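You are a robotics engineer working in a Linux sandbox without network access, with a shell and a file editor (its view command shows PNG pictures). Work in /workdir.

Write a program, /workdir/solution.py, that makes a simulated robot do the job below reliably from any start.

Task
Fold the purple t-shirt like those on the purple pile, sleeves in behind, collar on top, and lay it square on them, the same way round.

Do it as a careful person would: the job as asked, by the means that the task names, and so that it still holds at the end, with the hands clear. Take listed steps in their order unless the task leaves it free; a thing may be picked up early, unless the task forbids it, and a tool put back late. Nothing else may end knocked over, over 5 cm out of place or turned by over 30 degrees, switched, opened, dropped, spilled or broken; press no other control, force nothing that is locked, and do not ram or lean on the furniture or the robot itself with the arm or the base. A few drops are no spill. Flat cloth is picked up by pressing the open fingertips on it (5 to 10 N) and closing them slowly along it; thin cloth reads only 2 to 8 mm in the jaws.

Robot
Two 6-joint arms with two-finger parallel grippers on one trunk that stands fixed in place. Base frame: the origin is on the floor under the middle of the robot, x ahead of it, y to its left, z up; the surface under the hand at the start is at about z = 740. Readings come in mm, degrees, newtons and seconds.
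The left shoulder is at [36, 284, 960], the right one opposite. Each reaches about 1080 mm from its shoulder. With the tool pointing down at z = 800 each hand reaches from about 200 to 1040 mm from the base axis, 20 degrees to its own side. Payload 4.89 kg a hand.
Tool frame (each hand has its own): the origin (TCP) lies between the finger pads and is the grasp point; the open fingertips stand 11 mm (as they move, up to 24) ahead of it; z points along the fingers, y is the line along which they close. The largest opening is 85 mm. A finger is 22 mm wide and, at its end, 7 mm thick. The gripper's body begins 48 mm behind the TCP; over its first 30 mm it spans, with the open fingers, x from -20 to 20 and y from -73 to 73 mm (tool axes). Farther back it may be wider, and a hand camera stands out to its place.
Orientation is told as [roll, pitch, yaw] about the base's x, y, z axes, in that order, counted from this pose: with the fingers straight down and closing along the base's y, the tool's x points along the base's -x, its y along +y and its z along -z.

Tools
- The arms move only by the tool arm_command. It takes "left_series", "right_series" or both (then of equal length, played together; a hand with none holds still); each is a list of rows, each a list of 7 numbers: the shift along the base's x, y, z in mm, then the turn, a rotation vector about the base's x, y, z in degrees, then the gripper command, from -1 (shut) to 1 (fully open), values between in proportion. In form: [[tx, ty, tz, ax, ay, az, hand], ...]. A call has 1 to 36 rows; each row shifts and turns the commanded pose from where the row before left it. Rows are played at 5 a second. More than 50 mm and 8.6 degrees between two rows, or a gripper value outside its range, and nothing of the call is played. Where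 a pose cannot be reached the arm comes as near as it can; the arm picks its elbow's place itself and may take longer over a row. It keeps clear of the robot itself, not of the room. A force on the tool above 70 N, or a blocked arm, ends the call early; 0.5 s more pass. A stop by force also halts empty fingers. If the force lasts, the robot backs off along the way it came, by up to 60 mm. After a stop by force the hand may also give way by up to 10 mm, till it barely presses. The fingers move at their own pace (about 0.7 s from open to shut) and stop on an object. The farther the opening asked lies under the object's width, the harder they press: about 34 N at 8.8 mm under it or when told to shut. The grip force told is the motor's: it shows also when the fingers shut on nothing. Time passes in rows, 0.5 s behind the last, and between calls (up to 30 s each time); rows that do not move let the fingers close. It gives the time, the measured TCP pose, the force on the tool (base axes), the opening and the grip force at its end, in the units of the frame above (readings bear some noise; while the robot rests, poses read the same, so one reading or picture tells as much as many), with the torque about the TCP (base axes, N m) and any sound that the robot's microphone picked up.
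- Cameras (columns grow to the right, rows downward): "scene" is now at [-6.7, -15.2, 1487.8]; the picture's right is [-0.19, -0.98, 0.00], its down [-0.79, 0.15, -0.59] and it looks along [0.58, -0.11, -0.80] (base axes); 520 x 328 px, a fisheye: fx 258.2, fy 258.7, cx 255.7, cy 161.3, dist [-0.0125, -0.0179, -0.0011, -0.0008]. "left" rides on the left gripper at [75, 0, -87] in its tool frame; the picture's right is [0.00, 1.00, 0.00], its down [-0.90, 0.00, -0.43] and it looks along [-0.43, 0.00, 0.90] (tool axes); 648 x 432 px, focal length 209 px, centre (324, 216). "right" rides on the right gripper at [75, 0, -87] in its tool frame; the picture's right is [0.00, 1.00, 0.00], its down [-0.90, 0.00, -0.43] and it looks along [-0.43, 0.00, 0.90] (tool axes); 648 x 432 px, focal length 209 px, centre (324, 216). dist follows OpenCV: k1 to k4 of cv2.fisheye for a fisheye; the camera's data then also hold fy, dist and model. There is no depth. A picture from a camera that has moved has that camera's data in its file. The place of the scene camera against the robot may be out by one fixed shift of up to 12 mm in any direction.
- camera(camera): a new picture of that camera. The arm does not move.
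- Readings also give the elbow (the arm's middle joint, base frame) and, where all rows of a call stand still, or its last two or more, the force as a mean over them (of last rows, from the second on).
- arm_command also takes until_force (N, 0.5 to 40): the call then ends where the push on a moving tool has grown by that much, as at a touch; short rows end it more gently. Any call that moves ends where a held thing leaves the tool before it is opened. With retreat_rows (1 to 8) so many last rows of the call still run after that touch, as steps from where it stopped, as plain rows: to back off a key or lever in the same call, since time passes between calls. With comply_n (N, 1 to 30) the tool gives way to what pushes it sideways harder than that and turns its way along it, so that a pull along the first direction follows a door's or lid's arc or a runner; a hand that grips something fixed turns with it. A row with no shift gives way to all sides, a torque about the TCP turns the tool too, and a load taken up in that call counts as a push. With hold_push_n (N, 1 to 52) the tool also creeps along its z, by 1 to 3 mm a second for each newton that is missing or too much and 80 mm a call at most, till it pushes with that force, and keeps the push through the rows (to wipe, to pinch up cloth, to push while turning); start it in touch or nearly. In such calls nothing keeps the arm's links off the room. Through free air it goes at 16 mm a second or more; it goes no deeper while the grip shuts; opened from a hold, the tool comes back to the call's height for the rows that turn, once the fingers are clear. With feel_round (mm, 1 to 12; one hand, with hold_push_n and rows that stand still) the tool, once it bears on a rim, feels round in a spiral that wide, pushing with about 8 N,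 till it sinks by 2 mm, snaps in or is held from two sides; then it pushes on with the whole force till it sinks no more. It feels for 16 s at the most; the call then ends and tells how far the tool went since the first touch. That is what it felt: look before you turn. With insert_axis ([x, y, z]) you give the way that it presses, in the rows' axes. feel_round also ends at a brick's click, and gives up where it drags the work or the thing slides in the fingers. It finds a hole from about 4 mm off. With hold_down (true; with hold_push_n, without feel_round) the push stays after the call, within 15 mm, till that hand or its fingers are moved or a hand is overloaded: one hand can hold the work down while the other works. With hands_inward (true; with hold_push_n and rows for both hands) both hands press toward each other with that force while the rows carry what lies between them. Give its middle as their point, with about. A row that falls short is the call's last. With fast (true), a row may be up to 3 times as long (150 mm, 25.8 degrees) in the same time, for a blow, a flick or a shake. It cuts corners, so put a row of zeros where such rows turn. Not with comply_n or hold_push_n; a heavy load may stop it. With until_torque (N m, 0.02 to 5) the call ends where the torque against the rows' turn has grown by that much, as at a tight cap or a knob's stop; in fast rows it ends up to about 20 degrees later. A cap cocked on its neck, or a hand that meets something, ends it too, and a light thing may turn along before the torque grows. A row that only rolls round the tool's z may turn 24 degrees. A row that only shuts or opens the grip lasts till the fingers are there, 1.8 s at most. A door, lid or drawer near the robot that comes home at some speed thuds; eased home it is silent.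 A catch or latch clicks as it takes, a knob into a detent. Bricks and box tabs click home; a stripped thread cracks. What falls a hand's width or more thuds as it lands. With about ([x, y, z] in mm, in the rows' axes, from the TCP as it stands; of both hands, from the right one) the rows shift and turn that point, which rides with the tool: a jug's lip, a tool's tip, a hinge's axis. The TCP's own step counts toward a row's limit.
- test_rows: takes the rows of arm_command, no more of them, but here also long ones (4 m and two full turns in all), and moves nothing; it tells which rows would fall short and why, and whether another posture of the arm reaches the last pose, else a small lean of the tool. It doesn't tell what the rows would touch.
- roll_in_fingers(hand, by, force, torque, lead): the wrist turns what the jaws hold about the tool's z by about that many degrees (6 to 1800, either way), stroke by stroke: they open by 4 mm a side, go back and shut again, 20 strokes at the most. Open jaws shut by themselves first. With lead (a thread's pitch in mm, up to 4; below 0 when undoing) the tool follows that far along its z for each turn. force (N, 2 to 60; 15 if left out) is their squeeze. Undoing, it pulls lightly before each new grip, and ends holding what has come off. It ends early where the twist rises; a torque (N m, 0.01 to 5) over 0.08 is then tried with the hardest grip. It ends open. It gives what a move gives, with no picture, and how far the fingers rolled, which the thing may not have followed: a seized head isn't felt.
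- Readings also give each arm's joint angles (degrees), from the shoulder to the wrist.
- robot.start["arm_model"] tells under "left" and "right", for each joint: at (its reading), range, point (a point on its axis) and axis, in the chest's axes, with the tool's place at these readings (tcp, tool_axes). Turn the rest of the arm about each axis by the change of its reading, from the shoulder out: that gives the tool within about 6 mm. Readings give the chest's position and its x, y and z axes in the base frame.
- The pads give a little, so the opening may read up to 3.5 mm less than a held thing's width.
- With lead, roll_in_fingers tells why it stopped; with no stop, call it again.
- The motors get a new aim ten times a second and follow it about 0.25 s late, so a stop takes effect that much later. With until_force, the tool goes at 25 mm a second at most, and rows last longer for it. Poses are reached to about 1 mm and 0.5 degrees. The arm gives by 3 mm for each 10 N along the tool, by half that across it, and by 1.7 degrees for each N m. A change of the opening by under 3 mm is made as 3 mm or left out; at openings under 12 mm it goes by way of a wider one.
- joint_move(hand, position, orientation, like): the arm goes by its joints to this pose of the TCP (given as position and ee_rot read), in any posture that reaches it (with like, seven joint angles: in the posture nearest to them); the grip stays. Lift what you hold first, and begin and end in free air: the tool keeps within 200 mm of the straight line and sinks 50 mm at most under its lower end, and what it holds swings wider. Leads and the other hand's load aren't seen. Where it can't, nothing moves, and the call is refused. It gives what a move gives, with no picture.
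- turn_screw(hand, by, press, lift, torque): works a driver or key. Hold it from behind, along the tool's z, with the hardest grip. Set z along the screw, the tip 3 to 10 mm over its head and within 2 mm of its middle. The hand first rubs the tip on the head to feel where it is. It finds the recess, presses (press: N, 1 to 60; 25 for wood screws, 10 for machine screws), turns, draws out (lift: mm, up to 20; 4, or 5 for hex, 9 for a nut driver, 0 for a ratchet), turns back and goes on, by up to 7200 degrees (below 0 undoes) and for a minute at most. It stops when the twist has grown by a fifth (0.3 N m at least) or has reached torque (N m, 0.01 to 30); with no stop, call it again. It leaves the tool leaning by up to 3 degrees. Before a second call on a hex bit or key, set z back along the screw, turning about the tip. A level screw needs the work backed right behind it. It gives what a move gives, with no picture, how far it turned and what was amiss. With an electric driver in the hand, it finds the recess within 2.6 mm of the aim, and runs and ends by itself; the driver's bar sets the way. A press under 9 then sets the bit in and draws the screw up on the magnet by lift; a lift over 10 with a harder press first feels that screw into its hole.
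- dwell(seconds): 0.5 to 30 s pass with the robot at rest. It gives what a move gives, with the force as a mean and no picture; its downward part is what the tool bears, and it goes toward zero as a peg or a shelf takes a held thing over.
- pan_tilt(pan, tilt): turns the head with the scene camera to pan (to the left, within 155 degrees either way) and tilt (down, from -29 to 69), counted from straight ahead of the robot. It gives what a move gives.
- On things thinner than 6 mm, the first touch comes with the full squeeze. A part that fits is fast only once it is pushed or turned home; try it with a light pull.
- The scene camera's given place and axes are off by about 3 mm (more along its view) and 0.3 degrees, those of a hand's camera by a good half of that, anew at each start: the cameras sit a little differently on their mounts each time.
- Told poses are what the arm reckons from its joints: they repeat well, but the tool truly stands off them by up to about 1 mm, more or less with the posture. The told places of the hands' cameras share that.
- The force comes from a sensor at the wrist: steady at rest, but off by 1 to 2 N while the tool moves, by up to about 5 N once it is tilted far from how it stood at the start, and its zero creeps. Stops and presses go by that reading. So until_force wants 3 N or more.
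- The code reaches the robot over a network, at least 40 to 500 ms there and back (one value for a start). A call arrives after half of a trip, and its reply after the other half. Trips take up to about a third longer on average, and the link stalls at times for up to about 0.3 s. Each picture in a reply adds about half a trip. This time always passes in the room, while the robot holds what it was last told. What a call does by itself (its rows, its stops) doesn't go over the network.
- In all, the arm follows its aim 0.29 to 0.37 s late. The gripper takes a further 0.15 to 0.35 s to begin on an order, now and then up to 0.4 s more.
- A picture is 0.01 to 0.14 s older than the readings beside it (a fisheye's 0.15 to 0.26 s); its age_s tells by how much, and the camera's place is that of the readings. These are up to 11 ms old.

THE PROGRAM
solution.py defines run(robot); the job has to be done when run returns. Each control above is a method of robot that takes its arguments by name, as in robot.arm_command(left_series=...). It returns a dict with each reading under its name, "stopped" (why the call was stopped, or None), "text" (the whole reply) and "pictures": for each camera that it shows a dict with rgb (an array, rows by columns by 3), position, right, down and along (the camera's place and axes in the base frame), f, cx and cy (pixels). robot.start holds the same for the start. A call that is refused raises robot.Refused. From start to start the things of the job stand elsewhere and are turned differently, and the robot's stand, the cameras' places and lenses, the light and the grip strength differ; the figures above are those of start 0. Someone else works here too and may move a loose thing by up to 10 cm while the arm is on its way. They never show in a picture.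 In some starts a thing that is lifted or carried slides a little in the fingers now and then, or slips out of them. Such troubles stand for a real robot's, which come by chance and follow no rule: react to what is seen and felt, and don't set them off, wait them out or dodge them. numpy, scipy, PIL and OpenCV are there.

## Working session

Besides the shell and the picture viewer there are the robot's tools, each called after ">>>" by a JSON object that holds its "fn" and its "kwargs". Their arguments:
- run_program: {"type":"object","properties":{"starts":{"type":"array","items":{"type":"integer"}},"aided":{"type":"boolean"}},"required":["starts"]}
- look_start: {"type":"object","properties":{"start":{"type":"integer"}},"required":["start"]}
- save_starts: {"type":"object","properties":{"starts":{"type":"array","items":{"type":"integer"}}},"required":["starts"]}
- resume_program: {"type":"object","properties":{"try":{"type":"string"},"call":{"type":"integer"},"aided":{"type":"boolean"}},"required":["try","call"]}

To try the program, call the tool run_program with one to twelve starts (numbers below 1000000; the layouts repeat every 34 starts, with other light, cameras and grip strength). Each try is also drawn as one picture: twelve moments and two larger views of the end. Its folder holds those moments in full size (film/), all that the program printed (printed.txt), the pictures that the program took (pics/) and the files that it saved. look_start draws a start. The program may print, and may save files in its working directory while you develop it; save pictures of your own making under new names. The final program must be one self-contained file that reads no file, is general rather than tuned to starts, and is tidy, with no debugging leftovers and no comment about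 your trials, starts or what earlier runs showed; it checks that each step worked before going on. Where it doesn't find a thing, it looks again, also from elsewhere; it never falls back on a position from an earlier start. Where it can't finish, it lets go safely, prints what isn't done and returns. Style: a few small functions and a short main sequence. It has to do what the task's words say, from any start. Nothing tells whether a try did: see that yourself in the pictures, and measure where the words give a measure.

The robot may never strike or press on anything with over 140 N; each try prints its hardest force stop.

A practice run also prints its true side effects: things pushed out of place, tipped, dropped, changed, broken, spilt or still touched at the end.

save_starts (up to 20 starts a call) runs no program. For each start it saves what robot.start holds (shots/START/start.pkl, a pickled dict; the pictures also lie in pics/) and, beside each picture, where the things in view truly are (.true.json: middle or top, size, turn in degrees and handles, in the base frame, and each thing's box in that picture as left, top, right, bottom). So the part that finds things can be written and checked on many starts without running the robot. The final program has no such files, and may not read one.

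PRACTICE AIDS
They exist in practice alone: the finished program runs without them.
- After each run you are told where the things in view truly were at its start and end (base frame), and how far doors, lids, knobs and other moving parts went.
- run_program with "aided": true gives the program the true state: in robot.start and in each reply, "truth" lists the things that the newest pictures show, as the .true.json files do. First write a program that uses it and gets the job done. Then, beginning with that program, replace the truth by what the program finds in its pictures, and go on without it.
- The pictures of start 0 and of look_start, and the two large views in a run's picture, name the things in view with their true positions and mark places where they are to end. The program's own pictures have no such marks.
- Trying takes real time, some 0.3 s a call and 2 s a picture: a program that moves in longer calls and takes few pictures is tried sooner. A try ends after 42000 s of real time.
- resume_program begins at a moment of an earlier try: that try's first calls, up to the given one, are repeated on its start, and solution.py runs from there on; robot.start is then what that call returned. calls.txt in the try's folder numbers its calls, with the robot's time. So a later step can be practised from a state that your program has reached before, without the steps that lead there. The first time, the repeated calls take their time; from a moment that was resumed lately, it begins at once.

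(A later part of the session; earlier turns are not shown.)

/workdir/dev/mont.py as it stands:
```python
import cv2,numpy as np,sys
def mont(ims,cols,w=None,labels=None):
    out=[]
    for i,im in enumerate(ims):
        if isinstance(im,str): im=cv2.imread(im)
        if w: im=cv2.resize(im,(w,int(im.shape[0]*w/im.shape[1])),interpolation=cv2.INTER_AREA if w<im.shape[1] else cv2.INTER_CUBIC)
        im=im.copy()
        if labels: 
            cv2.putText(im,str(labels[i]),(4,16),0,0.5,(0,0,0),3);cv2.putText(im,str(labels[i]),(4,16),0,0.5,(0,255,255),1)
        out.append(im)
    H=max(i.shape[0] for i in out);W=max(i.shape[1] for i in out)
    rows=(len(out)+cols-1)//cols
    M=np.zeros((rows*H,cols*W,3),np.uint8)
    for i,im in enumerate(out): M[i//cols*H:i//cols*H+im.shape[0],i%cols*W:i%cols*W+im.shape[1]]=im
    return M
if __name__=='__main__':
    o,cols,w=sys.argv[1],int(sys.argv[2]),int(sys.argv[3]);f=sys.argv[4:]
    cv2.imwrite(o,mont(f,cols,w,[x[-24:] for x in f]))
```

```bash
cd /workdir; cat src/g_spread.py src/h_fold.py src/i_main.py
```

```text
# ---------------------------------------------------------------- spreading

# How the shirt hangs when taken at two places: its depth, and how far it stands out beside the hands.
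Hang = namedtuple("Hang", "depth margin")
BY_SHOULDERS, BY_SIDE, BY_HEM, BY_ANY = Hang(440, 100), Hang(400, 50), Hang(490, 90), Hang(510, 40)


def landmark(arms, sight, frame, wanted, beyond, side):
    """The point of the outline that stands for a point of the pattern, and how doubtful it is."""
    point = sight.nearest(frame.place(np.multiply(beyond, (1, side))))
    gap = np.linalg.norm(point - frame.place(np.multiply(wanted, (1, side))))
    rumpled = sight.creases(Box(point, 0, 120, 120))
    return point, gap / 25 + 4 * rumpled + 3 * (arms.held_near(point) and (gap > 18 or rumpled > 0.3))


def known_holds(arms, sight, frame):
    """Holds by the shoulders and the hem's corners, each with its doubt."""
    shoulders = [landmark(arms, sight, frame, SHOULDER, SHOULDER, side) for side in (1, -1)]
    corners = [landmark(arms, sight, frame, HEM_CORNER, (-45, 215), side) for side in (1, -1)]
    for hang, extra, pair in ((BY_SHOULDERS, 0, shoulders), (BY_HEM, 1.5, corners),
                              *((BY_SIDE, 1.5, pair) for pair in zip(shoulders, corners))):
        points, doubts = zip(*pair)
        yield extra + sum(doubts) + 4 * all(map(arms.held_near, points)), hang, points


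def blind_holds(arms, sight):
    """Holds for a shape that tells little: a wad by its ends, else a long edge that was not held last."""
    if sight.area < 55000:
        distances = np.linalg.norm(sight.outline[:, None] - sight.outline, axis=-1)
        yield 8, BY_ANY, sight.outline[list(np.unravel_index(distances.argmax(), distances.shape))]
    corners = cv2.approxPolyDP(cv2.convexHull(np.float32(sight.outline)), 28, True)[:, 0].astype(float)
    for points in zip(corners, np.roll(corners, 1, 0)):
        yield 13 - min(np.linalg.norm(np.subtract(*points)), 400) / 100 + 2 * sum(map(arms.held_near, points)) ** 2, BY_ANY, points


def holds(arms, bench, sight, frame):
    """The ways to hang the shirt by two points of its outline that are within reach, the most promising first."""
    candidates = list(blind_holds(arms, sight))
    if sight.area > 70000 and (sight.chest or sight.support(frame) > 560):
        candidates += known_holds(arms, sight, frame)
    found = []
    for (doubt, hang, points), hands in itertools.product(candidates, (HANDS, HANDS[::-1])):
        grips = {hand: sight.grip(point) for hand, point in zip(hands, points)}
        left, right = (grips[hand].spot for hand in HANDS)
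        if pair_strain(left, right) < TOO_AWKWARD and np.linalg.norm(left - right) > 175:
            onward = min(bench.drawback(hands[0]), 6) if hang is BY_SIDE else 0
            found.append((doubt + pair_strain(left, right) / 4 + abs(swing(left, right)) / 300 + onward, hang, grips))
    found.sort(key=lambda entry: entry[0])
    say("holds", [(round(d, 1), h.depth) for d, h, _ in found[:5]])
    return [entry[1:] for entry in found]


def hang_up(arms, bench, height):
    """Lifts the shirt in front of the head's camera and draws it just taut; gives the distance of the hands."""
    width = np.linalg.norm(np.subtract(*arms.spots().values()))
    _, frame = bench.best(range(-15, 16, 15), lambda heading, at: (
        pair_strain(at(0, 230), at(0, -230), height, 980) + bench.cover(at, (-60, 60), (-230, 230))
        + (np.linalg.norm(at(0, 0) - (620, 100), axis=-1) / 200) ** 2))
    close, wide = ({hand: frame.place((0, SIDE[hand] * distance / 2)) for hand in HANDS} for distance in (width - 15, 620))
    carry(arms, arms.to(arms.spots(), 150), arms.to(close, height, arms.turn_to(close)))
    arms.face(frame.centre)
    arms.move(arms.to(wide, height), step=12, until_force=3.5)
    if len(arms.holding()) < 2:
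        raise Trouble("the cloth slipped")
    return np.linalg.norm(np.subtract(*arms.spots().values())) - 8


def next_strain(bench, hang, at, side):
    """How awkward the next hold is likely to be once the shirt is laid out."""
    if hang is BY_SIDE:
        return pair_strain(at(255, 210 * side), at(255, -210 * side))
    if hang is BY_SHOULDERS:
        return np.mean([bench.side_strain(at(0, FOLD_LINE * edge), at(410, FOLD_LINE * edge)) for edge in (1, -1)], 0)
    return pair_strain(at(420, 150 * side), at(420, -150 * side))


def lay_out(arms, bench, hang, width, side):
    """Lays the hanging shirt down, trailing behind the hands; side 1 trails it away from the robot."""
    half, start = width / 2, hang.depth + 10

    def cost(heading, at):
        return (pair_strain(at(0, side * half), at(0, -side * half))
                + pair_strain(at(start, side * half), at(start, -side * half), start, 1000)
                + bench.cover(at, (0, min(hang.depth, 460)), (-half - hang.margin, half + hang.margin))
                + next_strain(bench, hang, at, side))
    least, frame = bench.best(90 * (1 - side) + np.arange(-75, 76, 15), cost)
    say("lay", round(least, 1), frame, side, width)
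    path = [({hand: frame.place((a, side * SIDE[hand] * half)) for hand in HANDS}, height)
            for a, height in ((start, start + 30), (start, start + 30), (60, 35), (0, 10))]
    turn = arms.turn_to(path[0][0])
    carry(arms, *(arms.to(spots, height, turn) for spots, height in path), step=45)
    release(arms, HANDS)
    return frame.place((220, 0))


def spread_once(arms, bench, sight, frame):
    """Takes the shirt up and lays it out face up, more open than it was; gives where it then lies."""
    for hang, grips in holds(arms, bench, sight, frame):
        pinch(arms, grips, turn=-swing(*(grips[hand].spot for hand in HANDS)))
        width = hang_up(arms, bench, hang.depth + 50)
        return lay_out(arms, bench, hang, width, -1 if print_faces_robot(arms, bench) else 1)
    hand, point = min(itertools.product(HANDS, sight.outline[::4]), key=lambda entry: strain(*entry))
    stand_back(arms, [other for other in HANDS if other != hand])
    pinch(arms, {hand: sight.grip(point)})
    return lay_strip(arms, bench, hand)


# ---------------------------------------------------------------- folding

def side_grips(sight, frame, side, leeway):
    """The pinches at the shoulder's and the hem's end of a side's fold line; None if that side is not ready."""
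    neck_part, hem_part = stretch((430, -30), (500, 125), side), stretch((-5, 60), (130, 180), side)
    neck, hem = sight.settle(frame, NECK, 20), sight.settle(frame, hem_part, 5)
    line = FOLD_LINE * side
    shoulder = neck.place((sight.edge(neck, 0, line) - 17, line))
    corner = hem.place((-sight.edge(hem, 180, -line), line))
    faults = np.array([(1 - sight.follows(neck, neck_part)) / 0.35, (1 - sight.follows(hem, hem_part)) / 0.4,
                       np.linalg.norm(neck.own(corner) - (0, line)) / 35, abs(neck.own(sight.chest.place(MOON))[1]) / 22,
                       sight.creases(Box(frame.place((280, 65 * side)), frame.heading, 200, 130)) / 0.05,
                       sight.creases(Box(frame.place((250, 0)), frame.heading, 260, 240)) / 0.07])
    say("side", side, faults.round(2))
    if faults.max() < leeway:
        return faults.mean(), (Grip(shoulder, neck.axes()[1], 28), scoop(corner, hem.axes()[0], 40))
    return None


def fold_line(bench, sight, frame, leeway):
    """The side that is best fit for folding, and the hands' grips on it, the shoulder's first; None if neither is."""
    found = []
    for side in (1, -1) if sight.chest and sight.area > 115000 else ():
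        ready = side_grips(sight, frame, side, leeway)
        for hands in (HANDS, HANDS[::-1]) if ready else ():
            grips = dict(zip(hands, ready[1]))
            awkward = pair_strain(grips["left"].spot, grips["right"].spot) + bench.drawback(hands[0], [side])
            if awkward < TOO_AWKWARD:
                found.append((awkward + 10 * ready[0], side, grips))
    return min(found, key=lambda entry: entry[0])[1:] if found else None


def fold_first_side(arms, bench, side, grips):
    """Hangs the shirt from a fold line and lays it face down, so that the side beyond the line ends up on top."""
    least, place = bench.plans[next(iter(grips)), side]
    say("plan", least, place, side, list(grips))
    length = np.linalg.norm(np.subtract(*(grip.spot for grip in grips.values()))) - V["slack1"]
    path = [({hand: place.place((a, b * side)) for hand, a in zip(grips, (16 + length, 16))}, height, lean)
            for b, height, lean in ((270, 420, 0), (270, 420, 0), (265, 355, 0), (-35, 65, 0.6), (-FOLD_LINE, 12, 1))]
    turn = swing(*(path[0][0][hand] for hand in HANDS)) - swing(*(grips[hand].spot for hand in HANDS))
    pinch(arms, grips, turn=turn)
    carry(arms, arms.to(arms.spots(), 150),
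          *(arms.to(spots, height, turn, 35 * lean * side * place.axes()[1]) for spots, height, lean in path), step=42)
    release(arms, HANDS, 24)
    return place


def crease_of(sight, place, side):
    """The first side's crease, from the hem's end on."""
    own = place.own(sight.outline)
    edge = own[(own[:, 0] > 40) & (own[:, 0] < 400) & (own[:, 1] * side < -30)]
    if len(edge) < 30:
        raise Trouble("the shirt does not lie as it was laid")
    slope, offset = np.polyfit(*edge.T, 1)
    say("crease", round(slope, 3), round(offset), "bent", np.std(edge[:, 1] - slope * edge[:, 0]).round(1))
    if np.std(edge[:, 1] - slope * edge[:, 0]) > 9:
        raise Trouble("the first side is not folded straight")
    crease = Box(place.place((0, offset)), place.heading + bearing((1, slope)))
    return crease._replace(centre=crease.place((-np.median([sight.edge(crease, 180, -b * side) for b in (60, 110, 160)]), 0)))


def fold_second_side(arms, bench, place, side):
    """Takes the open side by the sleeve and at the hem and turns it over on to the back."""
    sight = look(arms, bench, place.place((230, 50 * side)))
    crease = crease_of(sight, place, side)
    neck = sight.settle(crease._replace(centre=crease.place((0, FOLD_LINE * side))), stretch((430, -80), (500, 130), side), 50)
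    middle = crease.own(neck.place(NAPE))[1] * side
    seam = sight.edge(crease, 90 * side, -24 * side)
    tip = sight.nearest(neck.place((390, 330 * side)))
    say("second: middle", middle.round(), "neck", crease.own(neck.place(NAPE)).round(), round(sight.follows(neck, NECK), 2), "seam", round(seam), "tip", neck.own(tip).round())
    if (abs(middle - FOLD_LINE) > V["first_tol"] or abs(seam - FOLD_LINE - HEM_CORNER[1]) > 1.7 * V["first_tol"]
            or np.linalg.norm(neck.own(tip) * (1, side) - SLEEVE_TIP) > 80):
        raise Trouble("the open side does not lie flat")
    width = np.clip(2 * middle, *V["width"])
    line = crease._replace(centre=crease.place((0, width * side)))
    grips = [sight.grip(tip, 34), scoop(crease.place((24, seam * side)), -side * crease.axes()[1], 30)]
    starts = line.own([grip.spot for grip in grips])
    ends = line.own([neck.place((346, 227 * side)), grips[1].spot + 15 * grips[1].inward]) * (1, -1) + np.outer(V["back2"], (0, side))
    hands = min((HANDS, HANDS[::-1]), key=lambda order: sum(pair_strain(*line.place(own)[::SIDE[order[0]]]) for own in (starts, ends)))
    say("grips", hands, starts.round().ravel(), ends.round().ravel())
    pinch(arms, dict(zip(hands, grips)))
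    radii = np.abs(ends[:, 1]) + 10
    carry(arms, *(arms.to(dict(zip(hands, line.place(starts + (ends - starts) * part))), 10 + rise * radii, 0, V["tilt2"] * lean * side * line.axes()[1])
                  for part, rise, lean in ((0.12, 0.6, 0), (0.48, 0.9, 0.3), (0.85, 0.6, 0.7), (1, 0.2, 1), (1, 0.03, 1))), step=25)
    release(arms, HANDS, 24)
    return crease._replace(centre=crease.place((0, width / 2 * side)))


def fold_in_half(arms, bench, place):
    """Takes the strip by its shoulders and turns them over on to the hem; gives where the packet lies."""
    sight = look(arms, bench, place.place((230, 0)), 8)
    box = sight.box(place.heading, 455, 205)
    widths = [sight.edge(box, 90, -a) + sight.edge(box, -90, a) for a in (-200, -100, 0, 100, 170)]
    say("strip", box, "out", box.outside(sight.outline).max().round(), "off", place.own(box.centre), "widths", np.round(widths))
    if abs(box.length - 460) > 40 or np.abs(np.subtract(widths, 207)).max() > V["strip_tol"]:
        raise Trouble("the sides are not folded straight")
    strip = Box(box.place((-box.length / 2, 0)), box.heading)
    offsets = {hand: -SIDE[hand] * CORNER for hand in HANDS}
    slide = min(SLIDES, key=lambda slide: bench.halving(lambda *own: strip.place(own), slide))
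    shoulders = {hand: sight.edge(strip, 0, b) for hand, b in offsets.items()}
    say("slide", slide, bench.halving(lambda *own: strip.place(own), slide), shoulders)
    pinch(arms, {hand: scoop(strip.place((shoulders[hand] - V["in3"], b)), -strip.axes()[0], 38, V["dip3"]) for hand, b in offsets.items()}, 10, 9)
    carry(arms, *(arms.to({hand: strip.place((shoulders[hand] + a, b)) for hand, b in offsets.items()}, height)
                  for a, height in ((-28, 70), (slide - 33, 75), (slide - 98, 155), (slide - 220, 180))), step=32)
    hem = hem_of(arms, bench, Box(strip.place((slide, 0)), strip.heading))
    carry(arms, *(arms.to({hand: hem.place((V["land3"] + 455 - shoulders[hand] + a, b)) for hand, b in offsets.items()}, height, 0, V["tilt3"] * lean * hem.axes()[0])
                  for a, height, lean in ((70, 140, 0.4), (15, 70, 0.8), (0, 20, 1))), step=28)
    release(arms, HANDS, 24)
    return Box(hem.place((115, 0)), hem.heading + 180)


def hem_of(arms, bench, expected):
    """The middle of the strip's hem, as the hands' cameras see it while they hold the other end."""
    sight = sight_of([arms.picture(hand) for hand in HANDS], bench, expected.centre, 8)
    if sight:
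        end = -np.mean([sight.edge(expected, 180, b) for b in (-65, 0, 65)])
        own = expected.own(sight.points)
        crosswise = own[(own[:, 0] > end + 15) & (own[:, 0] < end + 80), 1]
        say("hem", end, np.percentile(crosswise, (1, 99)) if len(crosswise) else None)
        if abs(end) < 60 and len(crosswise):
            return expected._replace(centre=expected.place((end, np.percentile(crosswise, (1, 99)).mean())))
    return expected


def measure_pile(arms, bench):
    """The pile from straight above, with the right hand's camera."""
    arms.move({"right": overhead("right", bench.pile.centre + (0, 30), 250)})
    bench.pile = find_pile(arms.picture("right"), bench.pile.centre, 150) or bench.pile
    say("pile", bench.pile)
    return bench.pile


def faults_of(sight, box):
    """How a folded shirt falls short of filling the box like those on the pile; nothing if it does not."""
    if not sight.chest:
        return ["its print is not on top"]
    moon = box.own(sight.chest.place(MOON))
    out, creases, turn = box.outside(sight.outline).max(), sight.creases(Box(box.place((-25, 0)), box.heading, 150, 170)), wrap(sight.chest.heading - box.heading)
    say("faults: moon", moon.round(), "turn", round(turn), "out", round(out), "creases", round(creases, 3))
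    checks = {"its collar is not in the middle": abs(moon[0] + 57) > 28 or abs(moon[1]) > 24, "it lies askew": abs(turn) > 14,
              "a part sticks out": out > 15, "it is not smooth": creases > 0.15}
    return [fault for fault, found in checks.items() if found]


def lay_on_pile(arms, bench, place):
    """Takes the packet by all the layers at its two upper corners and lays it on the pile, its fold first."""
    sight = look(arms, bench, place.centre, 14)
    packet = sight.box(place.heading, *PACKET_SIZE)
    faults = faults_of(sight, packet)
    say("packet", packet, faults)
    if np.abs(np.subtract(packet[2:], PACKET_SIZE)).max() > V["packet_tol"]:
        raise Trouble("the shirt is not folded square")
    pile = measure_pile(arms, bench)
    opening = V["open4"]
    corners = {hand: np.array([sight.edge(packet, 0, SIDE[hand] * CORNER), SIDE[hand] * CORNER]) for hand in HANDS}
    say("corners", corners)
    turn = wrap(pile.heading - packet.heading)
    pinch(arms, {hand: scoop(packet.place(own), -packet.axes()[0], opening, V["dip4"]) for hand, own in corners.items()}, 14, 10)
    held = {hand: own - (opening - 4, 0) for hand, own in corners.items()}
    depth = packet.length - opening + 4
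    carry(arms, *(arms.to({hand: packet.place(own - (part * depth, 0)) for hand, own in held.items()}, rise * depth)
                  for part, rise in ((0.15, 0.65), (0.7, 1.1), (0.85, 1.55))), step=30)
    stops = [arms.to({hand: pile.place(own + (V["land4"] - part * depth, 0)) for hand, own in held.items()}, PILE_HEIGHT + 16 + rise * depth,
                     turn, -V["tilt4"] * lean * pile.axes()[0])
             for part, rise, lean in ((1.08, 1.3, 0), (1.08, 1.3, 0), (1.05, 0.95, 0), (0.7, 0.8, 0), (0.3, 0.45, 0.5), (0.08, 0.18, 1), (0, 0, 1))]
    carry(arms, stops[0], step=35)
    arms.picture("scene")
    carry(arms, *stops[1:], step=25)
    release(arms, HANDS, V["rel4"])


def faults_on_pile(arms, bench):
    sight = sight_of(pictures_from_above(arms, bench.pile.centre), bench, bench.pile.centre, PILE_HEIGHT + 12, on_pile=True)
    return faults_of(sight, Box(bench.pile.centre, bench.pile.heading, *np.add(PACKET_SIZE, 10))) if sight else ["it is not there"]


def take_off_pile(arms, bench):
    """Picks the shirt off the pile by its middle, to begin again; gives where it then lies."""
    hand = min(HANDS, key=lambda hand: strain(hand, bench.pile.centre))
    stand_back(arms, [other for other in HANDS if other != hand])
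    pinch(arms, {hand: Grip(bench.pile.centre, bench.pile.axes()[0])}, PILE_HEIGHT + 25, 5)
    return lay_strip(arms, bench, hand)


# ---------------------------------------------------------------- the job

def persist(step, arms, *arguments):
    """Does a step, looking and pinching anew if a pinch catches nothing."""
    for _ in range(2):
        try:
            return step(arms, *arguments)
        except Missed:
            say("missed")
            V["in3"] += 7
            release(arms, HANDS)
    return step(arms, *arguments)


def do_job(arms, bench):
    centre = locate(arms, bench)
    for attempt in range(V["tries"]):
        sight = look(arms, bench, centre)
        frame, centre = sight.fit(), sight.centre
        say("LOOK", attempt, "area", sight.area, "print", sight.print_area, "support", round(sight.support(frame)), frame)
        line = fold_line(bench, sight, frame, np.interp(attempt, V["relax"], [1, 1.6]))
        if late(5300 if line else 4400):
            break
        try:
            if not line:
                centre = spread_once(arms, bench, sight, frame)
                continue
            place = fold_first_side(arms, bench, *line)
            place = persist(fold_second_side, arms, bench, place, line[0])
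            V["in3"] = 0
            place = persist(fold_in_half, arms, bench, place)
            persist(lay_on_pile, arms, bench, place)
            faults = faults_on_pile(arms, bench)
            say("END", faults)
            if faults and V["redo"] and not late(6200):
                centre = take_off_pile(arms, bench)
                continue
            stand_back(arms, HANDS)
            return
        except Trouble as trouble:
            say("TROUBLE", trouble)
            let_go(arms, bench)
    raise GiveUp("the shirt could not be folded")


def run(robot):
    arms = Arms(robot)
    try:
        do_job(arms, survey(arms))
    except GiveUp as reason:
        print("Not done:", reason)
```

```bash
cd /workdir; cat dev/tail.py dev/mk.py mock/full.py mock/par.py; cat /tmp/r1.py; nproc; free -g
```

```text
import os, time
V = dict(tries=9, relax=[2, 4], slack1=6, first_tol=24, width=(196, 210), back2=(10, 4), tilt2=30, strip_tol=45, in3=0, dip3=0, land3=40, tilt3=25, packet_tol=50, open4=60, dip4=0, land4=0, tilt4=20, rel4=30, redo=0)
T0 = [None]
def late(limit): return T0[0] is not None and time.time() - T0[0] > limit
OUT = [None]
def say(*a):
    if OUT[0]: print('==', *a, file=OUT[0], flush=True)
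class Log:
    def __init__(s,r):
        s.r=r; s.start=r.start; s.Refused=r.Refused; s.t0=time.time(); s.n=0; s.last=None; s.note(r.start,'start')
    def note(s,o,tag):
        T=[t for t in o.get('truth') or [] if t['name']=='purple t-shirt']; P=[t for t in o.get('truth') or [] if t['name'].startswith('folded')]
        f=lambda v:' '.join('%.0f'%x for x in v); p=lambda *a:print(*a,file=OUT[0],flush=True)
        if 'clock' not in o: p('#%d %s'%(s.n,tag)); return o
        p('#%d %s t=%.1f real=%.0f'%(s.n,tag,o['clock'],time.time()-s.t0),*['%s(%s|%s|F %s|o %.1f)'%(h[0],f(o[h+'_position']),f(o[h+'_ee_rot']),f(o[h+'_contact_force']),o[h+'_opening']) for h in HANDS],(o['stopped'] or '')[:120])
        for line in o.get('text','').split('\n'):
            if 'short' in line or 'could not' in line or 'sound' in line: p('     !',line[:200])
        if T:
            t=' '.join(['     T',' | '.join(f(c) for c in T[0].get('own_corners',[])),'N',f(T[0].get('neck',[])),str({k:v for k,v in T[0].items() if k not in('name','own_corners','neck','box','corners','centre')})])
            if t!=s.last: p(t)
            s.last=t
        if P and tag.startswith(('start','camera s')): p('     P',[(q['centre'],q['yaw']+90) for q in P])
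        return o
    def __getattr__(s,k):
        def call(**kw):
            s.n+=1
            return s.note(getattr(s.r,k)(**kw),k[:6]+' '+(kw.get('camera') or ''))
        return call
run_plain = run
def variants(sid):
    k=STARTS.index(sid)
    V.update(dip3=(0,3)[k%2],open4=(54,66)[k//2%2],dip4=(0,4)[k//4%2],tilt4=(20,0,35)[k%3],tilt3=(25,40)[k//3%2],back2=((10,4),(0,-6))[k//6],redo=k%4==1)
STARTS=[0,2,5,8,11,15,17,22,24,26,30,13]
def run(robot):
    OUT[0] = open('log.txt', 'w'); np.set_printoptions(suppress=True, precision=1, linewidth=200, legacy='1.25'); T0[0] = time.time()
    variants(int(os.getcwd().split('start')[-1].split('_')[0])); say(V)
    run_plain(Log(robot))
import sys,glob,os
def source(tail=None,only=None):
    s=''.join(open(f).read() for f in sorted(glob.glob('/workdir/src/*.py')) if not only or os.path.basename(f)[0] in only)
    return s+(open(tail).read() if tail else '')
def module(tail=None,only=None):
    import types,linecache
    m=types.ModuleType('sol'); src=source(tail,only); name='<sol %s %s>'%(tail,only); linecache.cache[name]=(len(src),None,src.splitlines(True),name); exec(compile(src,name,'exec'),m.__dict__); return m
if __name__=='__main__':
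    open('/workdir/solution.py','w').write(source(sys.argv[1] if len(sys.argv)>1 else None))
from world import *
from par import pmap
import time,os,io,re
def heap(W,seed):
    f='/tmp/heap_%d.npy'%seed; c=W.c
    if not os.path.exists(f):
        r=np.random.RandomState(seed); c.flat((5000,5000),r.uniform(0,360),r.choice([-1,1])); c.run(.2); A=c.A; k=r.randint(len(c.tri)); p=c.X[c.tri[k]].mean(0)
        A['AI'][:3]=c.tri[k]; A['AW'][0]=(1/3,1/3,1/3,.3); c.j.set(na=1); ph=r.rand()*6
        path=[p+(0,0,z) for z in np.arange(0,600,7)]; path+=[path[-1]]*30; path+=[p+(45*np.sin(z/55+ph)*min(1,(600-z)/99),45*np.cos(z/55+ph)*min(1,(600-z)/99),z) for z in np.arange(600,40,-4)]
        for a,b in zip(path,path[1:]): A['A0'][0,:3]=a; A['A1'][0,:3]=b; c.run(.02)
        c.j.set(na=0); c.run(1); np.save(f,c.X.copy()); print('heap',seed,c.cross())
    X=np.load(f); X[:,:2]-=(X[:,:2].min(0)+X[:,:2].max(0))/2; X[:,:2]+=W.tee['centre'][:2]
    while W.pile.outside(X).min()<25: X[:,:2]+=W.pile.axes()[1]*10
    c.put(X); c.run(0.3)
def one(n,seed,V={},flat=None,**kw):
    S=mk.module('/workdir/dev/tail.py'); S.V.update(V); S.OUT[0]=open('/tmp/mock_%d_%d.txt'%(n,seed),'w'); np.set_printoptions(suppress=True,precision=1,linewidth=200)
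    W=World(n,seed,**kw); ims=[]
    if flat==1:
        r=np.random.RandomState(seed); B=S.Bench(W.table,W.pile); h=r.uniform(0,360)
        _,F=B.best([h],lambda h,at:10*B.cover(at,(-230,230),(-250,250))+S.strain('left',at(0,0),900)+S.strain('right',at(0,0),1000)); flat=(F.centre,h,r.choice([1,-1]))
    if flat: W.c.flat(*flat); W.c.run(0.3)
    else: heap(W,seed)
    W.begin(); look=S.look
    def spy(*a):
        r=look(*a); ims.append(W.top(half=330,res=2.6)); return r
    S.look=spy; t=time.time(); S.run_plain(S.Log(W)); ims.append(W.top(W.pile.centre,200,400/253))
    print(n,seed,'t=%.0f real=%.0f'%(W.t,time.time()-t),W.notes,W.neat() if W.pile.outside(W.c.X.mean(0))<0 else None,flush=True); return ims
def show(R,n=8):
    R=[r or [] for r in R]; cv2.imwrite('/tmp/m.png',mont(sum([(r[:n-1]+r[n-1:][-1:]+[np.zeros((9,9,3),np.uint8)]*n)[:n] for r in R],[]),n))
if __name__=='__main__':
    show(pmap(one,[tuple(map(int,a.split(':'))) for a in sys.argv[1:]]))
import multiprocessing as mp,traceback
def _c(a):
    try: return _f(*a[0],**a[1])
    except Exception: traceback.print_exc(); return None
def pmap(f,jobs):
    global _f; _f=f
    with mp.get_context('fork').Pool(2,maxtasksperchild=1) as p: return p.map(_c,[((),j) if isinstance(j,dict) else (j,{}) for j in jobs],1)
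import sys;sys.path.insert(0,'/workdir/mock')
from full import *
show(pmap(one,[dict(n=n,seed=s,flat=1,V=dict(hemgrip=g)) for n,s,g in((0,1,'corner'),(2,2,'side'),(1,3,'corner'),(19,4,'side'))]))
2
               total        used        free      shared  buff/cache   available
Mem:               3           0           3           0           0           3
Swap:              0           0           0
```

```bash
cd /workdir; sed -n 255,380p mock/cloth.py; cat mock/world.py
```

```text
def raster():
    for k in range(rn):
        q=k*3
        a=RX[q]; b=RX[q+1]; c=RX[q+2]
        if min(a.z,b.z,c.z)<=0: continue
        lo=min(a,b,c); hi=max(a,b,c)
        ab=b-a; ac=c-a
        det=ab.x*ac.y-ab.y*ac.x
        if abs(det)<0.0001: continue
        for cy in range(max(int(lo.y),0),min(int(hi.y)+2,rh)):
            for cx in range(max(int(lo.x),0),min(int(hi.x)+2,rw)):
                ap=vec(cx,cy,0)-a
                bu=(ap.x*ac.y-ap.y*ac.x)/det; bv=(ab.x*ap.y-ab.y*ap.x)/det
                if min(bu,bv,1.0-bu-bv)<-0.001: continue
                m=a.z+ab.z*bu+ac.z*bv
                h=cy*rw+cx
                if m>ZB[h]:
                    ZB[h]=m; ID[h]=k; UV[h]=vec(1.0-bu-bv,bu,bv)
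'''
HALF=[(0,0),(0,169),(275,169),(256,210),(360,256),(415,135),(444,62),(460,50)]
def outline(front):
    t=np.linspace(0,np.pi/2,6)[1:]
    neck=[(460-(48 if front else 18)*np.sin(a),50*np.cos(a)) for a in t]
    h=HALF+neck; return np.array(h+[(x,-y) for x,y in h[-2:0:-1]],float)
def mesh(h=21.0):
    def seg(a,b):
        a,b=np.array(a,float),np.array(b,float); n=max(1,round(np.linalg.norm(b-a)/h)); return [a+(b-a)*i/n for i in range(n+1)]
    pts=[];key={};tris=[];side=[];seam=set()
    def vid(p,s):
        k=(round(p[0],1),round(p[1],1))
        k=k+((0,) if k in seam else (s,))
        if k not in key: key[k]=len(pts); pts.append((p[0],p[1],k[2]))
        return key[k]
    for sg in (1,-1):
        for i in (1,2,4,5,6):
            for p in seg(HALF[i],HALF[i+1]): seam.add((round(p[0],1),round(sg*p[1],1)))
    for s in (1,-1):
        o=outline(s>0); b=np.array([p for a,c in zip(o,np.roll(o,-1,0)) for p in seg(a,c)[:-1]])
        ny=round(338/h); dy=338/ny; dx=275/round(275/h)
        g=np.array([(i*dx,j*dy-169) for i in range(1,40) for j in range(-10,ny+11)]); g+=np.random.RandomState(s+1).randn(*g.shape)*1.2
        oc=o.astype(np.float32); g=g[[cv2.pointPolygonTest(oc,tuple(map(float,p)),True)>0.55*h for p in g]]
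        a=np.r_[b,g]
        for t in Delaunay(a).simplices:
            q=a[t]; ar=(q[1,0]-q[0,0])*(q[2,1]-q[0,1])-(q[1,1]-q[0,1])*(q[2,0]-q[0,0])
            if cv2.pointPolygonTest(oc,tuple(map(float,q.mean(0))),True)<1 or abs(ar)<20: continue
            if ar*s<0: t=t[::-1]
            ids=[vid(a[i],s) for i in t]
            if all(pts[i][2]==0 for i in ids):
                m=vid(a[t].mean(0),s)
                for j in range(3): tris.append([ids[j],ids[(j+1)%3],m]); side.append(s)
            else: tris.append(ids); side.append(s)
    return np.array(pts),np.array(tris),np.array(side)
class Cloth:
    def __init__(s,h=18.0,blen=14.0,fric=0.3,seamk=0.15,**kw):
        s.uv,s.tri,s.side=mesh(h); j=s.j=Jit(); nv=len(s.uv); nt=len(s.tri)
        ed={}
        for k,t in enumerate(s.tri):
            for a in range(3): ed.setdefault(tuple(sorted((t[a],t[(a+1)%3]))),[]).append((k,t[a],t[(a+1)%3],t[(a+2)%3]))
        E=np.array(list(ed)); used=[set() for _ in range(nv)]; col=[]
        for a,b in E:
            c=0
            while c in used[a] or c in used[b]: c+=1
            used[a].add(c); used[b].add(c); col.append(c)
        E=E[np.argsort(col,kind='stable')]; s.edges=E
        H=[];HK=[]; U=s.uv[:,:2]; area=lambda t:abs(np.linalg.det(U[t[1:]]-U[t[0]]))/2; s.area=np.array([area(t) for t in s.tri]); av=s.area.sum()/nv
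        for e in map(tuple,E):
            v=ed[e]
            if len(v)!=2: continue
            H.append([v[0][1],v[0][2],v[0][3],v[1][3]])
            HK.append(min(np.sum((U[e[0]]-U[e[1]])**2)/(s.area[v[0][0]]+s.area[v[1][0]]),3)/av*(seamk if s.side[v[0][0]]!=s.side[v[1][0]] else 1))
        for n,k,c in [('X','v',nv),('P','v',nv),('V','v',nv),('FB','v',nv),('XB','v',nv),('XN','v',nv),('VN','v',nv),('U','v',nv),('T','i',nt*3),('E','i',len(E)*2),('L0','f',len(E)),('H','i',len(H)*4),('HK','f',len(H)),('HA','f',len(H)),('HR','f',len(H)),
            ('CI','i',120004),('CW','f',120004),('CN','v',30001),('CS','f',30001),('HEAD','i',16384),('NI','i',200000),('NX','i',200000),('LO','v',len(E)),('HI','v',len(E)),('MARK','i',len(E)),('VT','i',80000),('EE','i',120000),
            ('AI','i',3000),('AW','v',1000),('A0','v',1000),('A1','v',1000),('AF','v',1000),('RX','v',nt*3+300),('ZB','f',700000),('ID','i',700000),('UV','v',700000)]: j.array(n,k,c)
        A=s.A=j.A; A['T'][:]=s.tri.ravel(); A['E'][:]=E.ravel(); A['L0'][:]=np.linalg.norm(U[E[:,0]]-U[E[:,1]],axis=1); A['H'][:]=np.ravel(H); A['HK'][:]=HK; A['U'][:,:3]=s.uv
        s.X=A['X'][:,:3]; s.V=A['V'][:,:3]; kb=9810*blen**3; s.dt=kw.pop('dt',0.0005)
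        par=dict(nv=nv,nt=nt,ne=len(E),nh=len(H),kb=kb,kf=kb*fric,yieldang=0.15,thmax=1.8,smin=(h*h*.5)**2,air=0.0004,thick=2.0,margin=4.0,near=2.0,slack=0.25,icell=1/24,useee=1,maxc=30000,nc=0,nvt=0,nee=0,na=0,dt=s.dt,damp=1-1.0*s.dt,iters=1,soft=0.02,squash=0.1,maxsep=0.03,muc=0.5,mut=0.5,
                 pileh=41.0,pilec=(9e3,0,0),pileu=(1,0,0),pilev=(0,1,0),pileb=(122-11,107.5-11,30),nsub=40,nmask=7,nbroad=0,rn=0,rw=0,rh=0,lead=0.0015,twin=900.0,frac=0.0,p=0.0,w0=0.0,w1=0.0,w2=0.0,w3=0.0)
        par.update(kw); j.set(**par); j.compile(SRC); s.thick=par['thick']
        f=lambda x,y:int(np.argmin(np.linalg.norm(U-(x,y),axis=1)))
        s.key=[f(0,169),f(0,-169),f(360,256),f(360,-256),f(442,0)]
    def put(s,X):
        s.X[:]=X; s.V[:]=0; s.A['XN'][:]=s.A['X']; s.A['XB'][:]=1e4; s.A['HR'][:]=0; s.A['HA'][:]=0
    def flat(s,c=(0,0),heading=0,up=1):
        a=np.radians(heading); u=np.array([np.cos(a),np.sin(a)]); v=np.array([-u[1],u[0]])*up
        s.put(np.c_[c+np.outer(s.uv[:,0]-230,u)+np.outer(s.uv[:,1],v),s.thick*(1.2+0.6*up*s.uv[:,2])])
    def cross(s): s.j.crossings(); return s.j.get('ncross'),s.j.get('nfar')
    def run(s,t):
        for _ in range(int(round(t/(40*s.dt)))): s.j.advance()
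    def draw(s,px,w,h):
        """px: (nv,3) pixel x, y, nearness (>0). returns triangle id image, barycentrics, nearness."""
        A=s.A; n=len(s.tri); A['RX'][:n*3,:3]=px[s.tri.ravel()]; A['ZB'][:w*h]=0; A['ID'][:w*h]=-1; s.j.set(rn=n,rw=w,rh=h); s.j.raster()
        return A['ID'][:w*h].reshape(h,w).copy(),A['UV'][:w*h,:3].reshape(h,w,3).copy(),A['ZB'][:w*h].reshape(h,w).copy()
    def paint(s,ids,bar,light=(0.3,0.35,0.88),debug=False):
        m=ids>=0; t=s.tri[ids[m]]; b=bar[m]; X=s.X; fn=np.cross(X[s.tri[:,1]]-X[s.tri[:,0]],X[s.tri[:,2]]-X[s.tri[:,0]]); fn/=np.linalg.norm(fn,axis=1)[:,None]+1e-6
        vn=np.zeros((2,len(X),3)); sd=(s.side>0)*1
        for k in range(3): np.add.at(vn,(sd,s.tri[:,k]),fn)
        n=(vn[sd[ids[m]][:,None],t]*b[...,None]).sum(1); n/=np.linalg.norm(n,axis=1)[:,None]+1e-6
        uv=(s.uv[t,:2]*b[...,None]).sum(1); front=s.side[ids[m]]>0
        col=np.tile(np.array([165.,110,205]),(len(uv),1))
        if debug:
            col[~front]=(120,130,205); col[(np.abs(uv[:,1])>150)&(uv[:,0]>250)]*=(1.3,1,.7); col[(np.abs(np.abs(uv[:,1])-107)<2)|(np.abs(uv[:,0]-230)<2)]*=.7; col[uv[:,0]<10]=(60,180,80); col[(np.hypot(uv[:,0]-460,uv[:,1]*.8)<58)&(uv[:,0]>np.where(front,400,430))]=(230,200,40)
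        d=uv-(286,10); moon=front&(((np.hypot(*d.T)<54)&(np.hypot(d[:,0],d[:,1]+24)>45))|(np.hypot(d[:,0]-6,d[:,1]+28)<10)|(np.hypot(d[:,0]+22,d[:,1]+52)<6))
        col[moon]=(245,240,225)
        return m,col*(0.45+0.55*np.abs(n@light))[:,None]
    def view(s,c,half=330,res=1.6,el=90,az=0,zc=0):
        a,e=np.radians(az),np.radians(el); f=np.array([np.cos(a)*np.cos(e),np.sin(a)*np.cos(e),-np.sin(e)]); r=np.array([np.sin(a),-np.cos(a),0]); d=np.cross(f,r)
        n=int(2*half/res); q=s.X-(*c,zc); ids,bar,z=s.draw(np.c_[q@r/res+n/2,q@d/res+n/2,3000-q@f],n,n)
        im=np.zeros((n,n,3))+(225,190,140); m,col=s.paint(ids,bar,debug=True); im[m]=col
        z=np.where(m,z,z[m].min()-3 if m.any() else 0); ao=np.clip((cv2.GaussianBlur(z,(0,0),2.0)-z)/5,0,0.6); im*=1-ao[...,None]
        return np.clip(im,0,255).astype(np.uint8)[...,::-1].copy()
if __name__=='__main__':
    import time,sys; sys.path.insert(0,'../dev'); from mont import mont
    ims=[]
    for bl in (10,14,18,24):
        c=Cloth(blen=bl); print(len(c.uv),len(c.tri)); c.flat(); t=time.time(); c.run(1); print('flat',time.time()-t,[c.j.get(k) for k in('nc','nvt','nee','nbroad')],np.abs(c.V).max(),c.X[:,2].max()); ims.append(c.view((0,0)))
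        X=c.X.copy(); c.put(np.c_[X[:,2]*1+X[:,0]*.2+10*np.sin(X[:,1]/50),X[:,1],X[:,0]+300]); t=time.time(); c.run(2); print('drop',time.time()-t,[c.j.get(k) for k in('nc','nvt','nee','nbroad')],np.abs(c.V).max(),c.X[:,2].max()); ims.append(c.view((0,0)))
    cv2.imwrite('/tmp/m.png',mont(ims,4))
import sys,pickle,json,numpy as np,cv2
sys.path[:0]=['/workdir/dev','/workdir/mock']
from scipy.spatial.transform import Rotation as Rot
from cloth import Cloth
from mont import mont
import mk
S0=mk.module(only='abd')
HANDS=('left','right'); R0=np.diag([-1.,1,-1]); Z=740.
def tipz(w): return np.interp(w,[0,30,45,60,85],[24,23.5,21.8,18.9,10.9])
def layout(n):
    st=pickle.load(open('/workdir/shots/%d/start.pkl'%n,'rb')); T=json.load(open('/workdir/shots/%d/pics/000_scene.true.json'%n))['things']
    P=sorted([t for t in T if t['name'].startswith('folded')],key=lambda t:-t['centre'][2]); tee=[t for t in T if t['name']=='purple t-shirt'][0]
    return st,[S0.Box(np.array(p['centre'][:2]),p['yaw']+90,244,215) for p in P],tee,S0.find_table(st['pictures'].values())
def segdist(p1,q1,p2,q2):
    t=np.linspace(0,1,9)[:,None]; return np.linalg.norm((p1+(q1-p1)*t)[:,None]-(p2+(q2-p2)*t)[None],axis=-1).min()
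class World:
    class Refused(Exception): pass
    def __init__(s,n=0,seed=0,layers=9,slip=0.0,**kw):
        s.st,s.piles,s.tee,s.table=layout(n); s.pile=s.piles[0]; s.c=Cloth(**kw); s.rng=np.random.RandomState(seed); s.layers=layers; s.slip=slip
        s.c.j.set(pilec=(*s.pile.centre,0),pileu=(*s.pile.axes()[0],0),pilev=(*s.pile.axes()[1],0))
        s.p={h:np.array(s.st[h+'_position'],float) for h in HANDS}; s.r={h:Rot.from_euler('xyz',s.st[h+'_ee_rot'],degrees=True) for h in HANDS}
        s.w={h:85. for h in HANDS}; s.want=dict(s.w); s.hold={h:None for h in HANDS}; s.t=0.; s.quiet=0; s.notes=[]; s.F={h:np.zeros(3) for h in HANDS}; s.film=[]; s.every=None; s.npinch=0
        s.scene={k:v for k,v in s.st['pictures']['scene'].items() if k!='rgb'}; s.head=list(s.st['head pan, tilt']); s.rays={}; s.pinches=[]
    def note(s,x):
        if not s.notes or s.notes[-1][1][:12]!=x[:12] or s.t-s.notes[-1][0]>5: s.notes.append((round(s.t,1),x))
    def begin(s):
        s.start={**s.st,**s.reply()}; s.start['pictures']={k:s.picture(k) for k in('scene',*HANDS)}; return s
    def reply(s,stopped=None):
        o={'clock':s.t,'stopped':stopped,'text':stopped or '','pictures':{}}
        for h in HANDS:
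            o[h+'_position']=s.p[h].tolist(); o[h+'_ee_rot']=s.r[h].as_euler('xyz',degrees=True).tolist(); o[h+'_contact_force']=s.F[h].tolist()
            o[h+'_opening']=max(s.w[h],1.6+.4*s.hold[h]['n']) if s.hold[h] else s.w[h]
        k=s.c.X[s.c.key]+(0,0,Z); o['truth']=[{'name':'purple t-shirt','own_corners':k[:4].tolist(),'neck':k[4].tolist(),'centre':(s.c.X.mean(0)+(0,0,Z)).tolist()}]
        return o
    def M(s,h): return s.r[h].as_matrix()@R0
    def under(s,xy):
        X=s.c.X; t=s.c.tri; a=X[t[:,0]]; ab=X[t[:,1]]-a; ac=X[t[:,2]]-a; ap=xy-a[:,:2]; det=ab[:,0]*ac[:,1]-ab[:,1]*ac[:,0]+1e-9
        u=(ap[:,0]*ac[:,1]-ap[:,1]*ac[:,0])/det; v=(ab[:,0]*ap[:,1]-ab[:,1]*ap[:,0])/det; k=np.flatnonzero((u>=0)&(v>=0)&(u+v<=1))
        z=a[k,2]+ab[k,2]*u[k]+ac[k,2]*v[k]; return [(k[i],np.array([1-u[k[i]]-v[k[i]],u[k[i]],v[k[i]]]),z[i]) for i in np.argsort(z) if z[i]<s.floor(xy)+70]
    def floor(s,xy): return 41. if s.pile.outside(xy)<0 else 0.
    def grab(s,h):
        M=s.M(h); w=s.w[h]; tip=s.p[h]+M[:,2]*tipz(w)-(0,0,Z); y=S0.unit(M[:2,1]); x=S0.across(y); pts=[]; n=0
        for sg in(1,0,-1):
            for a in(-8,8):
                hit=s.under(tip[:2]+sg*y*(w/2+1.5)+a*x)[-s.layers:]; n+=len(hit)*abs(sg)/2
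                pts+=[(k,b,sg,a,i,len(hit)) for i,(k,b,z) in enumerate(hit)]
        between=sum(len(s.under(tip[:2]+y*u+a*x))>0 for u in np.arange(-w/2+1,w/2,2) for a in(-8,0,8))*2/3
        if not pts or between<9: s.note('missed pinch '+h); return
        P=np.array([b@s.c.X[s.c.tri[k]] for k,b,*_ in pts]); uv=np.array([b@s.c.uv[s.c.tri[k],:2] for k,b,*_ in pts])
        end=np.array([[a*np.sign(x@M[:2,0]),sg*(4+s.c.thick*i),23 if sg else 23-np.sqrt(w*w/4-16)+s.c.thick*(m-1-i)] for k,b,sg,a,i,m in pts]); s.npinch+=1
        s.hold[h]=dict(k=[p[0] for p in pts],b=np.array([p[1] for p in pts]),loc=(P+(0,0,Z)-s.p[h])@M,end=end,w=w,n=n,last=P,sg=np.array([p[2] for p in pts]),open=None,
                       drop=s.t+s.rng.uniform(2,8) if s.rng.rand()<s.slip else 1e9)
        s.pinches.append((round(s.t),h,uv.round()))
    def tick(s):
        A=s.c.A; n=0; sl={}
        for h in HANDS:
            g=s.hold[h]
            if not g: continue
            f=np.clip(1-s.w[h]/g['w'],0,1) if g['open'] is None else 1; loc=g['loc']+(g['end']-g['loc'])*(f,f,np.sqrt(f*(2-f)))
            if g['open'] is not None: loc=loc+np.outer(g['sg'],(0,s.w[h]/2,0))+(0,0,tipz(s.w[h])-24)
            P=s.p[h]+loc@s.M(h).T-(0,0,Z); m=len(P); sl[h]=slice(n,n+m)
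            A['AI'][n*3:(n+m)*3]=s.c.tri[g['k']].ravel(); A['AW'][sl[h],:3]=g['b']; A['AW'][sl[h],3]=np.where(g['sg']==0,0.1*(g['open'] is None),0.1); A['A0'][sl[h],:3]=g['last']; A['A1'][sl[h],:3]=P; g['last']=P; n+=m
            s.quiet=0
        s.c.j.set(na=n); s.t+=0.02
        if s.quiet<15:
            X=s.c.X.copy(); s.c.run(0.02); s.quiet=s.quiet+1 if np.abs(s.c.X-X).max()<0.12 else 0
        for h in HANDS: s.F[h]=0.7*s.F[h]-0.3*(A['AF'][sl[h],:3].sum(0)*(0.08/len(s.c.X))/s.c.dt**2/40/1000 if h in sl else 0)
        if s.every and round(s.t/0.02)%round(s.every/0.02)==0: s.film.append(s.c.X.copy())
    def check(s):
        parts={}
        for h in HANDS:
            M=s.M(h); P=lambda *v:s.p[h]+M@v; tip=P(0,0,22)
            if not 150<S0.arm_span(h,type('P',(),dict(point=tip-0.0*M[:,2],pointing=lambda _=None:M[:,2]))())<812: s.note('out of reach %s %s'%(h,tip.round()))
            yb=np.interp(s.w[h],[0,85],[25,52])
            parts[h]=[(P(0,0,15),P(0,0,-40),14+s.w[h]/2),(P(0,yb,-60),P(0,-yb,-60),22),(P(0,0,-100),P(0,0,-200),42),(P(85,-25,-100),P(85,25,-100),28),(P(0,0,-242),P(0,0,-290),60)]
            w5=P(0,0,-242); ow=np.r_[S0.along(S0.arm_heading(h,w5)),0]; w4=w5-100*S0.unit(np.cross(M[:,2],np.r_[S0.across(ow[:2]),0])); lat=S0.SIDE[h]*np.r_[S0.across(ow[:2]),0]
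            parts[h]+=[(w5,w4,45),(w4,w4+127*lat,45)]
            low=min(min(a[2],b[2])-r-Z-s.floor(a[:2]) for a,b,r in parts[h][1:])
            if low<0: s.note('hand body on table %s %.0f'%(h,low))
        d=min(segdist(a,b,c,e)-r-q for a,b,r in parts['left'] for c,e,q in parts['right'])
        if d<0: s.note('hands collide %.0f'%d)
    def arm_command(s,left_series=None,right_series=None,until_force=None,hold_push_n=None,fast=False,insert_axis=None,**kw):
        ser={h:np.array(v,float) for h,v in zip(HANDS,(left_series,right_series)) if v is not None}; N=len(next(iter(ser.values()))); k=3 if fast else 1
        for v in ser.values():
            if len(v)!=N or N>36 or np.linalg.norm(v[:,:3],axis=1).max()>50*k or np.linalg.norm(v[:,3:6],axis=1).max()>8.6*k or np.abs(v[:,6]).max()>1 or not np.isfinite(v).all(): raise s.Refused('rows')
        if hold_push_n:
            for h in ser:
                tip=s.p[h]+s.M(h)[:,2]*tipz(s.w[h]); lean=np.hypot(*s.M(h)[:2,2]); dz=Z+s.floor(tip[:2])+3+11*lean-tip[2]
                s.p[h]=s.p[h]+(0,0,max(dz,-80))
        aim={h:[s.p[h].copy(),s.r[h]] for h in ser}; mid={h:s.p[h].copy() for h in ser}; F0={h:s.F[h].copy() for h in ser}; stop=None
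        for i in range(N+1):
            row={h:(v[i] if i<N and not stop else np.r_[np.zeros(6),s.want[h]/42.5-1]) for h,v in ser.items()}
            n=25 if i==N else 10
            if until_force: n=max(n,int(max(np.linalg.norm(r[:3]) for r in row.values())/0.5))
            for h in ser: s.want[h]=(row[h][6]+1)*42.5
            if all(not r[:6].any() for r in row.values()): n=max(n,int(max(abs(s.want[h]-s.w[h]) for h in ser)/(0.8 if hold_push_n else 2.4))+1)
            if stop and i<N: continue
            for _ in range(n):
                for h in ser:
                    aim[h][0]+=row[h][:3]/n; mid[h]+=(aim[h][0]-mid[h])*0.28; s.p[h]=s.p[h]+(mid[h]-s.p[h])*0.28
                    if row[h][3:6].any(): s.r[h]=Rot.from_rotvec(row[h][3:6]/n,degrees=True)*s.r[h]
                    tip=s.p[h]+s.M(h)[:,2]*tipz(s.w[h]); height=tip[2]-Z-s.floor(tip[:2])-11*np.hypot(*s.M(h)[:2,2])
                    if height<-6: s.note('pressed into table %s'%h)
                    if s.want[h]<s.w[h]-1 and s.hold[h] is None and hold_push_n and not getattr(s,'tried'+h,0): s.grab(h); setattr(s,'tried'+h,1)
                    if s.want[h]>s.w[h]+1:
                        setattr(s,'tried'+h,0)
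                        if s.hold[h] and s.hold[h]['open'] is None:
                            if height<5 and np.hypot(*s.M(h)[:2,2])<0.75: s.hold[h]['open']=1
                            else: s.hold[h]=None
                    g=s.hold[h]
                    if g and g['open'] and (height>6 or s.w[h]>g['w']): s.hold[h]=None
                    r=0.8 if hold_push_n else 2.4; s.w[h]+=np.clip(s.want[h]-s.w[h],-r,r)
                    if g and s.t>g['drop'] and height>60: s.hold[h]=None; s.note('slip '+h); stop='stopped: a held thing left the tool'
                s.tick()
                if until_force and not stop and any(2.5*np.linalg.norm(s.F[h]-F0[h])>until_force for h in ser): stop='stopped: the force on the tool changed by as much as was asked'
                if stop and i<N: break
            s.check()
            for h in ser:
                if np.linalg.norm(s.F[h])>6: s.note('pulling hard %s %.0f'%(h,np.linalg.norm(s.F[h])))
        return s.reply(stop)
    def dwell(s,seconds):
        for _ in range(int(seconds/0.02)): s.tick()
        return s.reply()
    def pan_tilt(s,pan,tilt):
        f=lambda p,t:Rot.from_euler('ZY',[p,t],degrees=True); R=f(pan,tilt)*f(*s.head).inv(); s.head=[pan,tilt]
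        for k in('right','down','along'): s.scene[k]=R.apply(s.scene[k])
        return s.dwell(1.0)
    def camera(s,camera):
        o=s.dwell(0.2); o['pictures']={camera:s.picture(camera)}; return o
    def picture(s,cam):
        if cam=='scene': p=dict(s.scene); W,H=520,328
        else:
            M=s.M(cam); W,H=648,432; p=dict(position=s.p[cam]+M@(75,0,-87),right=M@(0,1,0),down=M@(-.9022,0,-.4313),along=M@(-.4313,0,.9022),f=209.,cx=324.,cy=216.)
        if cam not in s.rays:
            u,v=np.meshgrid((np.arange(W)+.5-p['cx'])/p['f'],(np.arange(H)+.5-p['cy'])/p['f']); r=np.hypot(u,v)+1e-9
            if cam=='scene':
                a=np.linspace(0,1.3,200); t=np.interp(r,a*np.polyval([*p['dist'][::-1],1],a*a),a); s.rays[cam]=np.stack([np.sin(t)*u/r,np.sin(t)*v/r,np.cos(t)],-1).astype('f4')
            else: s.rays[cam]=np.stack([u,v,u*0+1],-1).astype('f4')
        ax=np.array([p['right'],p['down'],p['along']],'f4'); d=s.rays[cam]@ax; o=np.array(p['position'],'f4'); dz=np.minimum(d[...,2],-1e-3)
        at=lambda z:o[:2]+d[...,:2]*((Z+z-o[2])/dz)[...,None]
        im=np.zeros((H,W,3),'f4')+(110,100,95); im[s.table.outside(at(0))<0]=(225,180,125); depth=np.zeros((H,W),'f4')
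        for z in(8,18,26,34,41):
            q=s.piles[int(z<20)%len(s.piles)]; xy=at(z); m=q.outside(xy)<0; im[m]=(165,110,205) if z==41 else (90,55,125); depth[m]=(dz/(Z+z-o[2]))[m]/(1 if cam!='scene' else 1)
        u=q.own(xy)+(70,0); im[m&(np.hypot(u[...,0],u[...,1])<62)&(np.hypot(u[...,0]-6,u[...,1]+26)>48)]=(245,240,225)
        X=s.c.X+(0,0,Z); px=S0.project(p,X.astype('f4')); dist=(X-o)@ax[2] if cam!='scene' else np.linalg.norm(X-o,axis=1)
        ids,bar,zb=s.c.draw(np.c_[np.clip(px,-2000,2000),np.where((dist>20)&(np.abs(px).max(1)<1900),1/np.maximum(dist,1),-1)],W,H); ids[zb<depth*0.995]=-1
        m,col=s.c.paint(ids,bar); im[m]=col
        if cam!='scene': im[FINGERS[s.w[cam]>42]]=35
        p['rgb']=np.clip(cv2.GaussianBlur(im,(0,0),0.9)+s.rng.randn(H,W,1)*3,0,255).astype(np.uint8); return p
    def neat(s,pile=None):
        c=s.c; B=pile or s.pile; o=B.own(c.X); n=260; ids,bar,z=c.draw(np.c_[o/2+n/2,1000+c.X[:,2]],n,n); m=ids>=0; z=z[m]-1000-(41 if pile is None else 0)
        q=(np.argwhere(m)[:,::-1]-n/2)*2.; lo,hi=q.min(0),q.max(0); core=[]
        for ax in(0,1):
            cnt=m.sum(ax); k=np.flatnonzero(cnt>0.5*np.percentile(cnt[cnt>0],75)); core.append((k[[0,-1]]-n/2)*2.)
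        core=np.array(core); out=np.r_[core[:,0]-lo,hi-core[:,1]].max(); uv=(c.uv[c.tri[ids[m]],:2]*bar[m][...,None]).sum(1); fr=c.side[ids[m]]>0
        neck=o[np.argmin(np.linalg.norm(c.uv-(412,0,1),axis=1)+99*(c.uv[:,2]<1))]
        r=dict(L=hi[0]-lo[0],W=hi[1]-lo[1],edge=np.abs(np.r_[lo+(122,107.5),hi-(122,107.5)]).max(),out=out,fill=100*m.sum()*4/np.prod(hi-lo+2),zmax=z.max(),zsd=z.std(),neckx=neck[0],necky=neck[1],chest=100*(fr&(uv[:,0]>200)&(np.abs(uv[:,1])<135)).mean())
        return {k:round(float(v)) for k,v in r.items()}
    def top(s,c=None,half=300,res=1.6,**kw):
        return s.c.view(s.c.X[:,:2].mean(0) if c is None else c,half,res,**kw)
FINGERS={k:np.zeros((432,648),bool) for k in(False,True)}
for k in FINGERS: FINGERS[k][300:,200:450]=True
```

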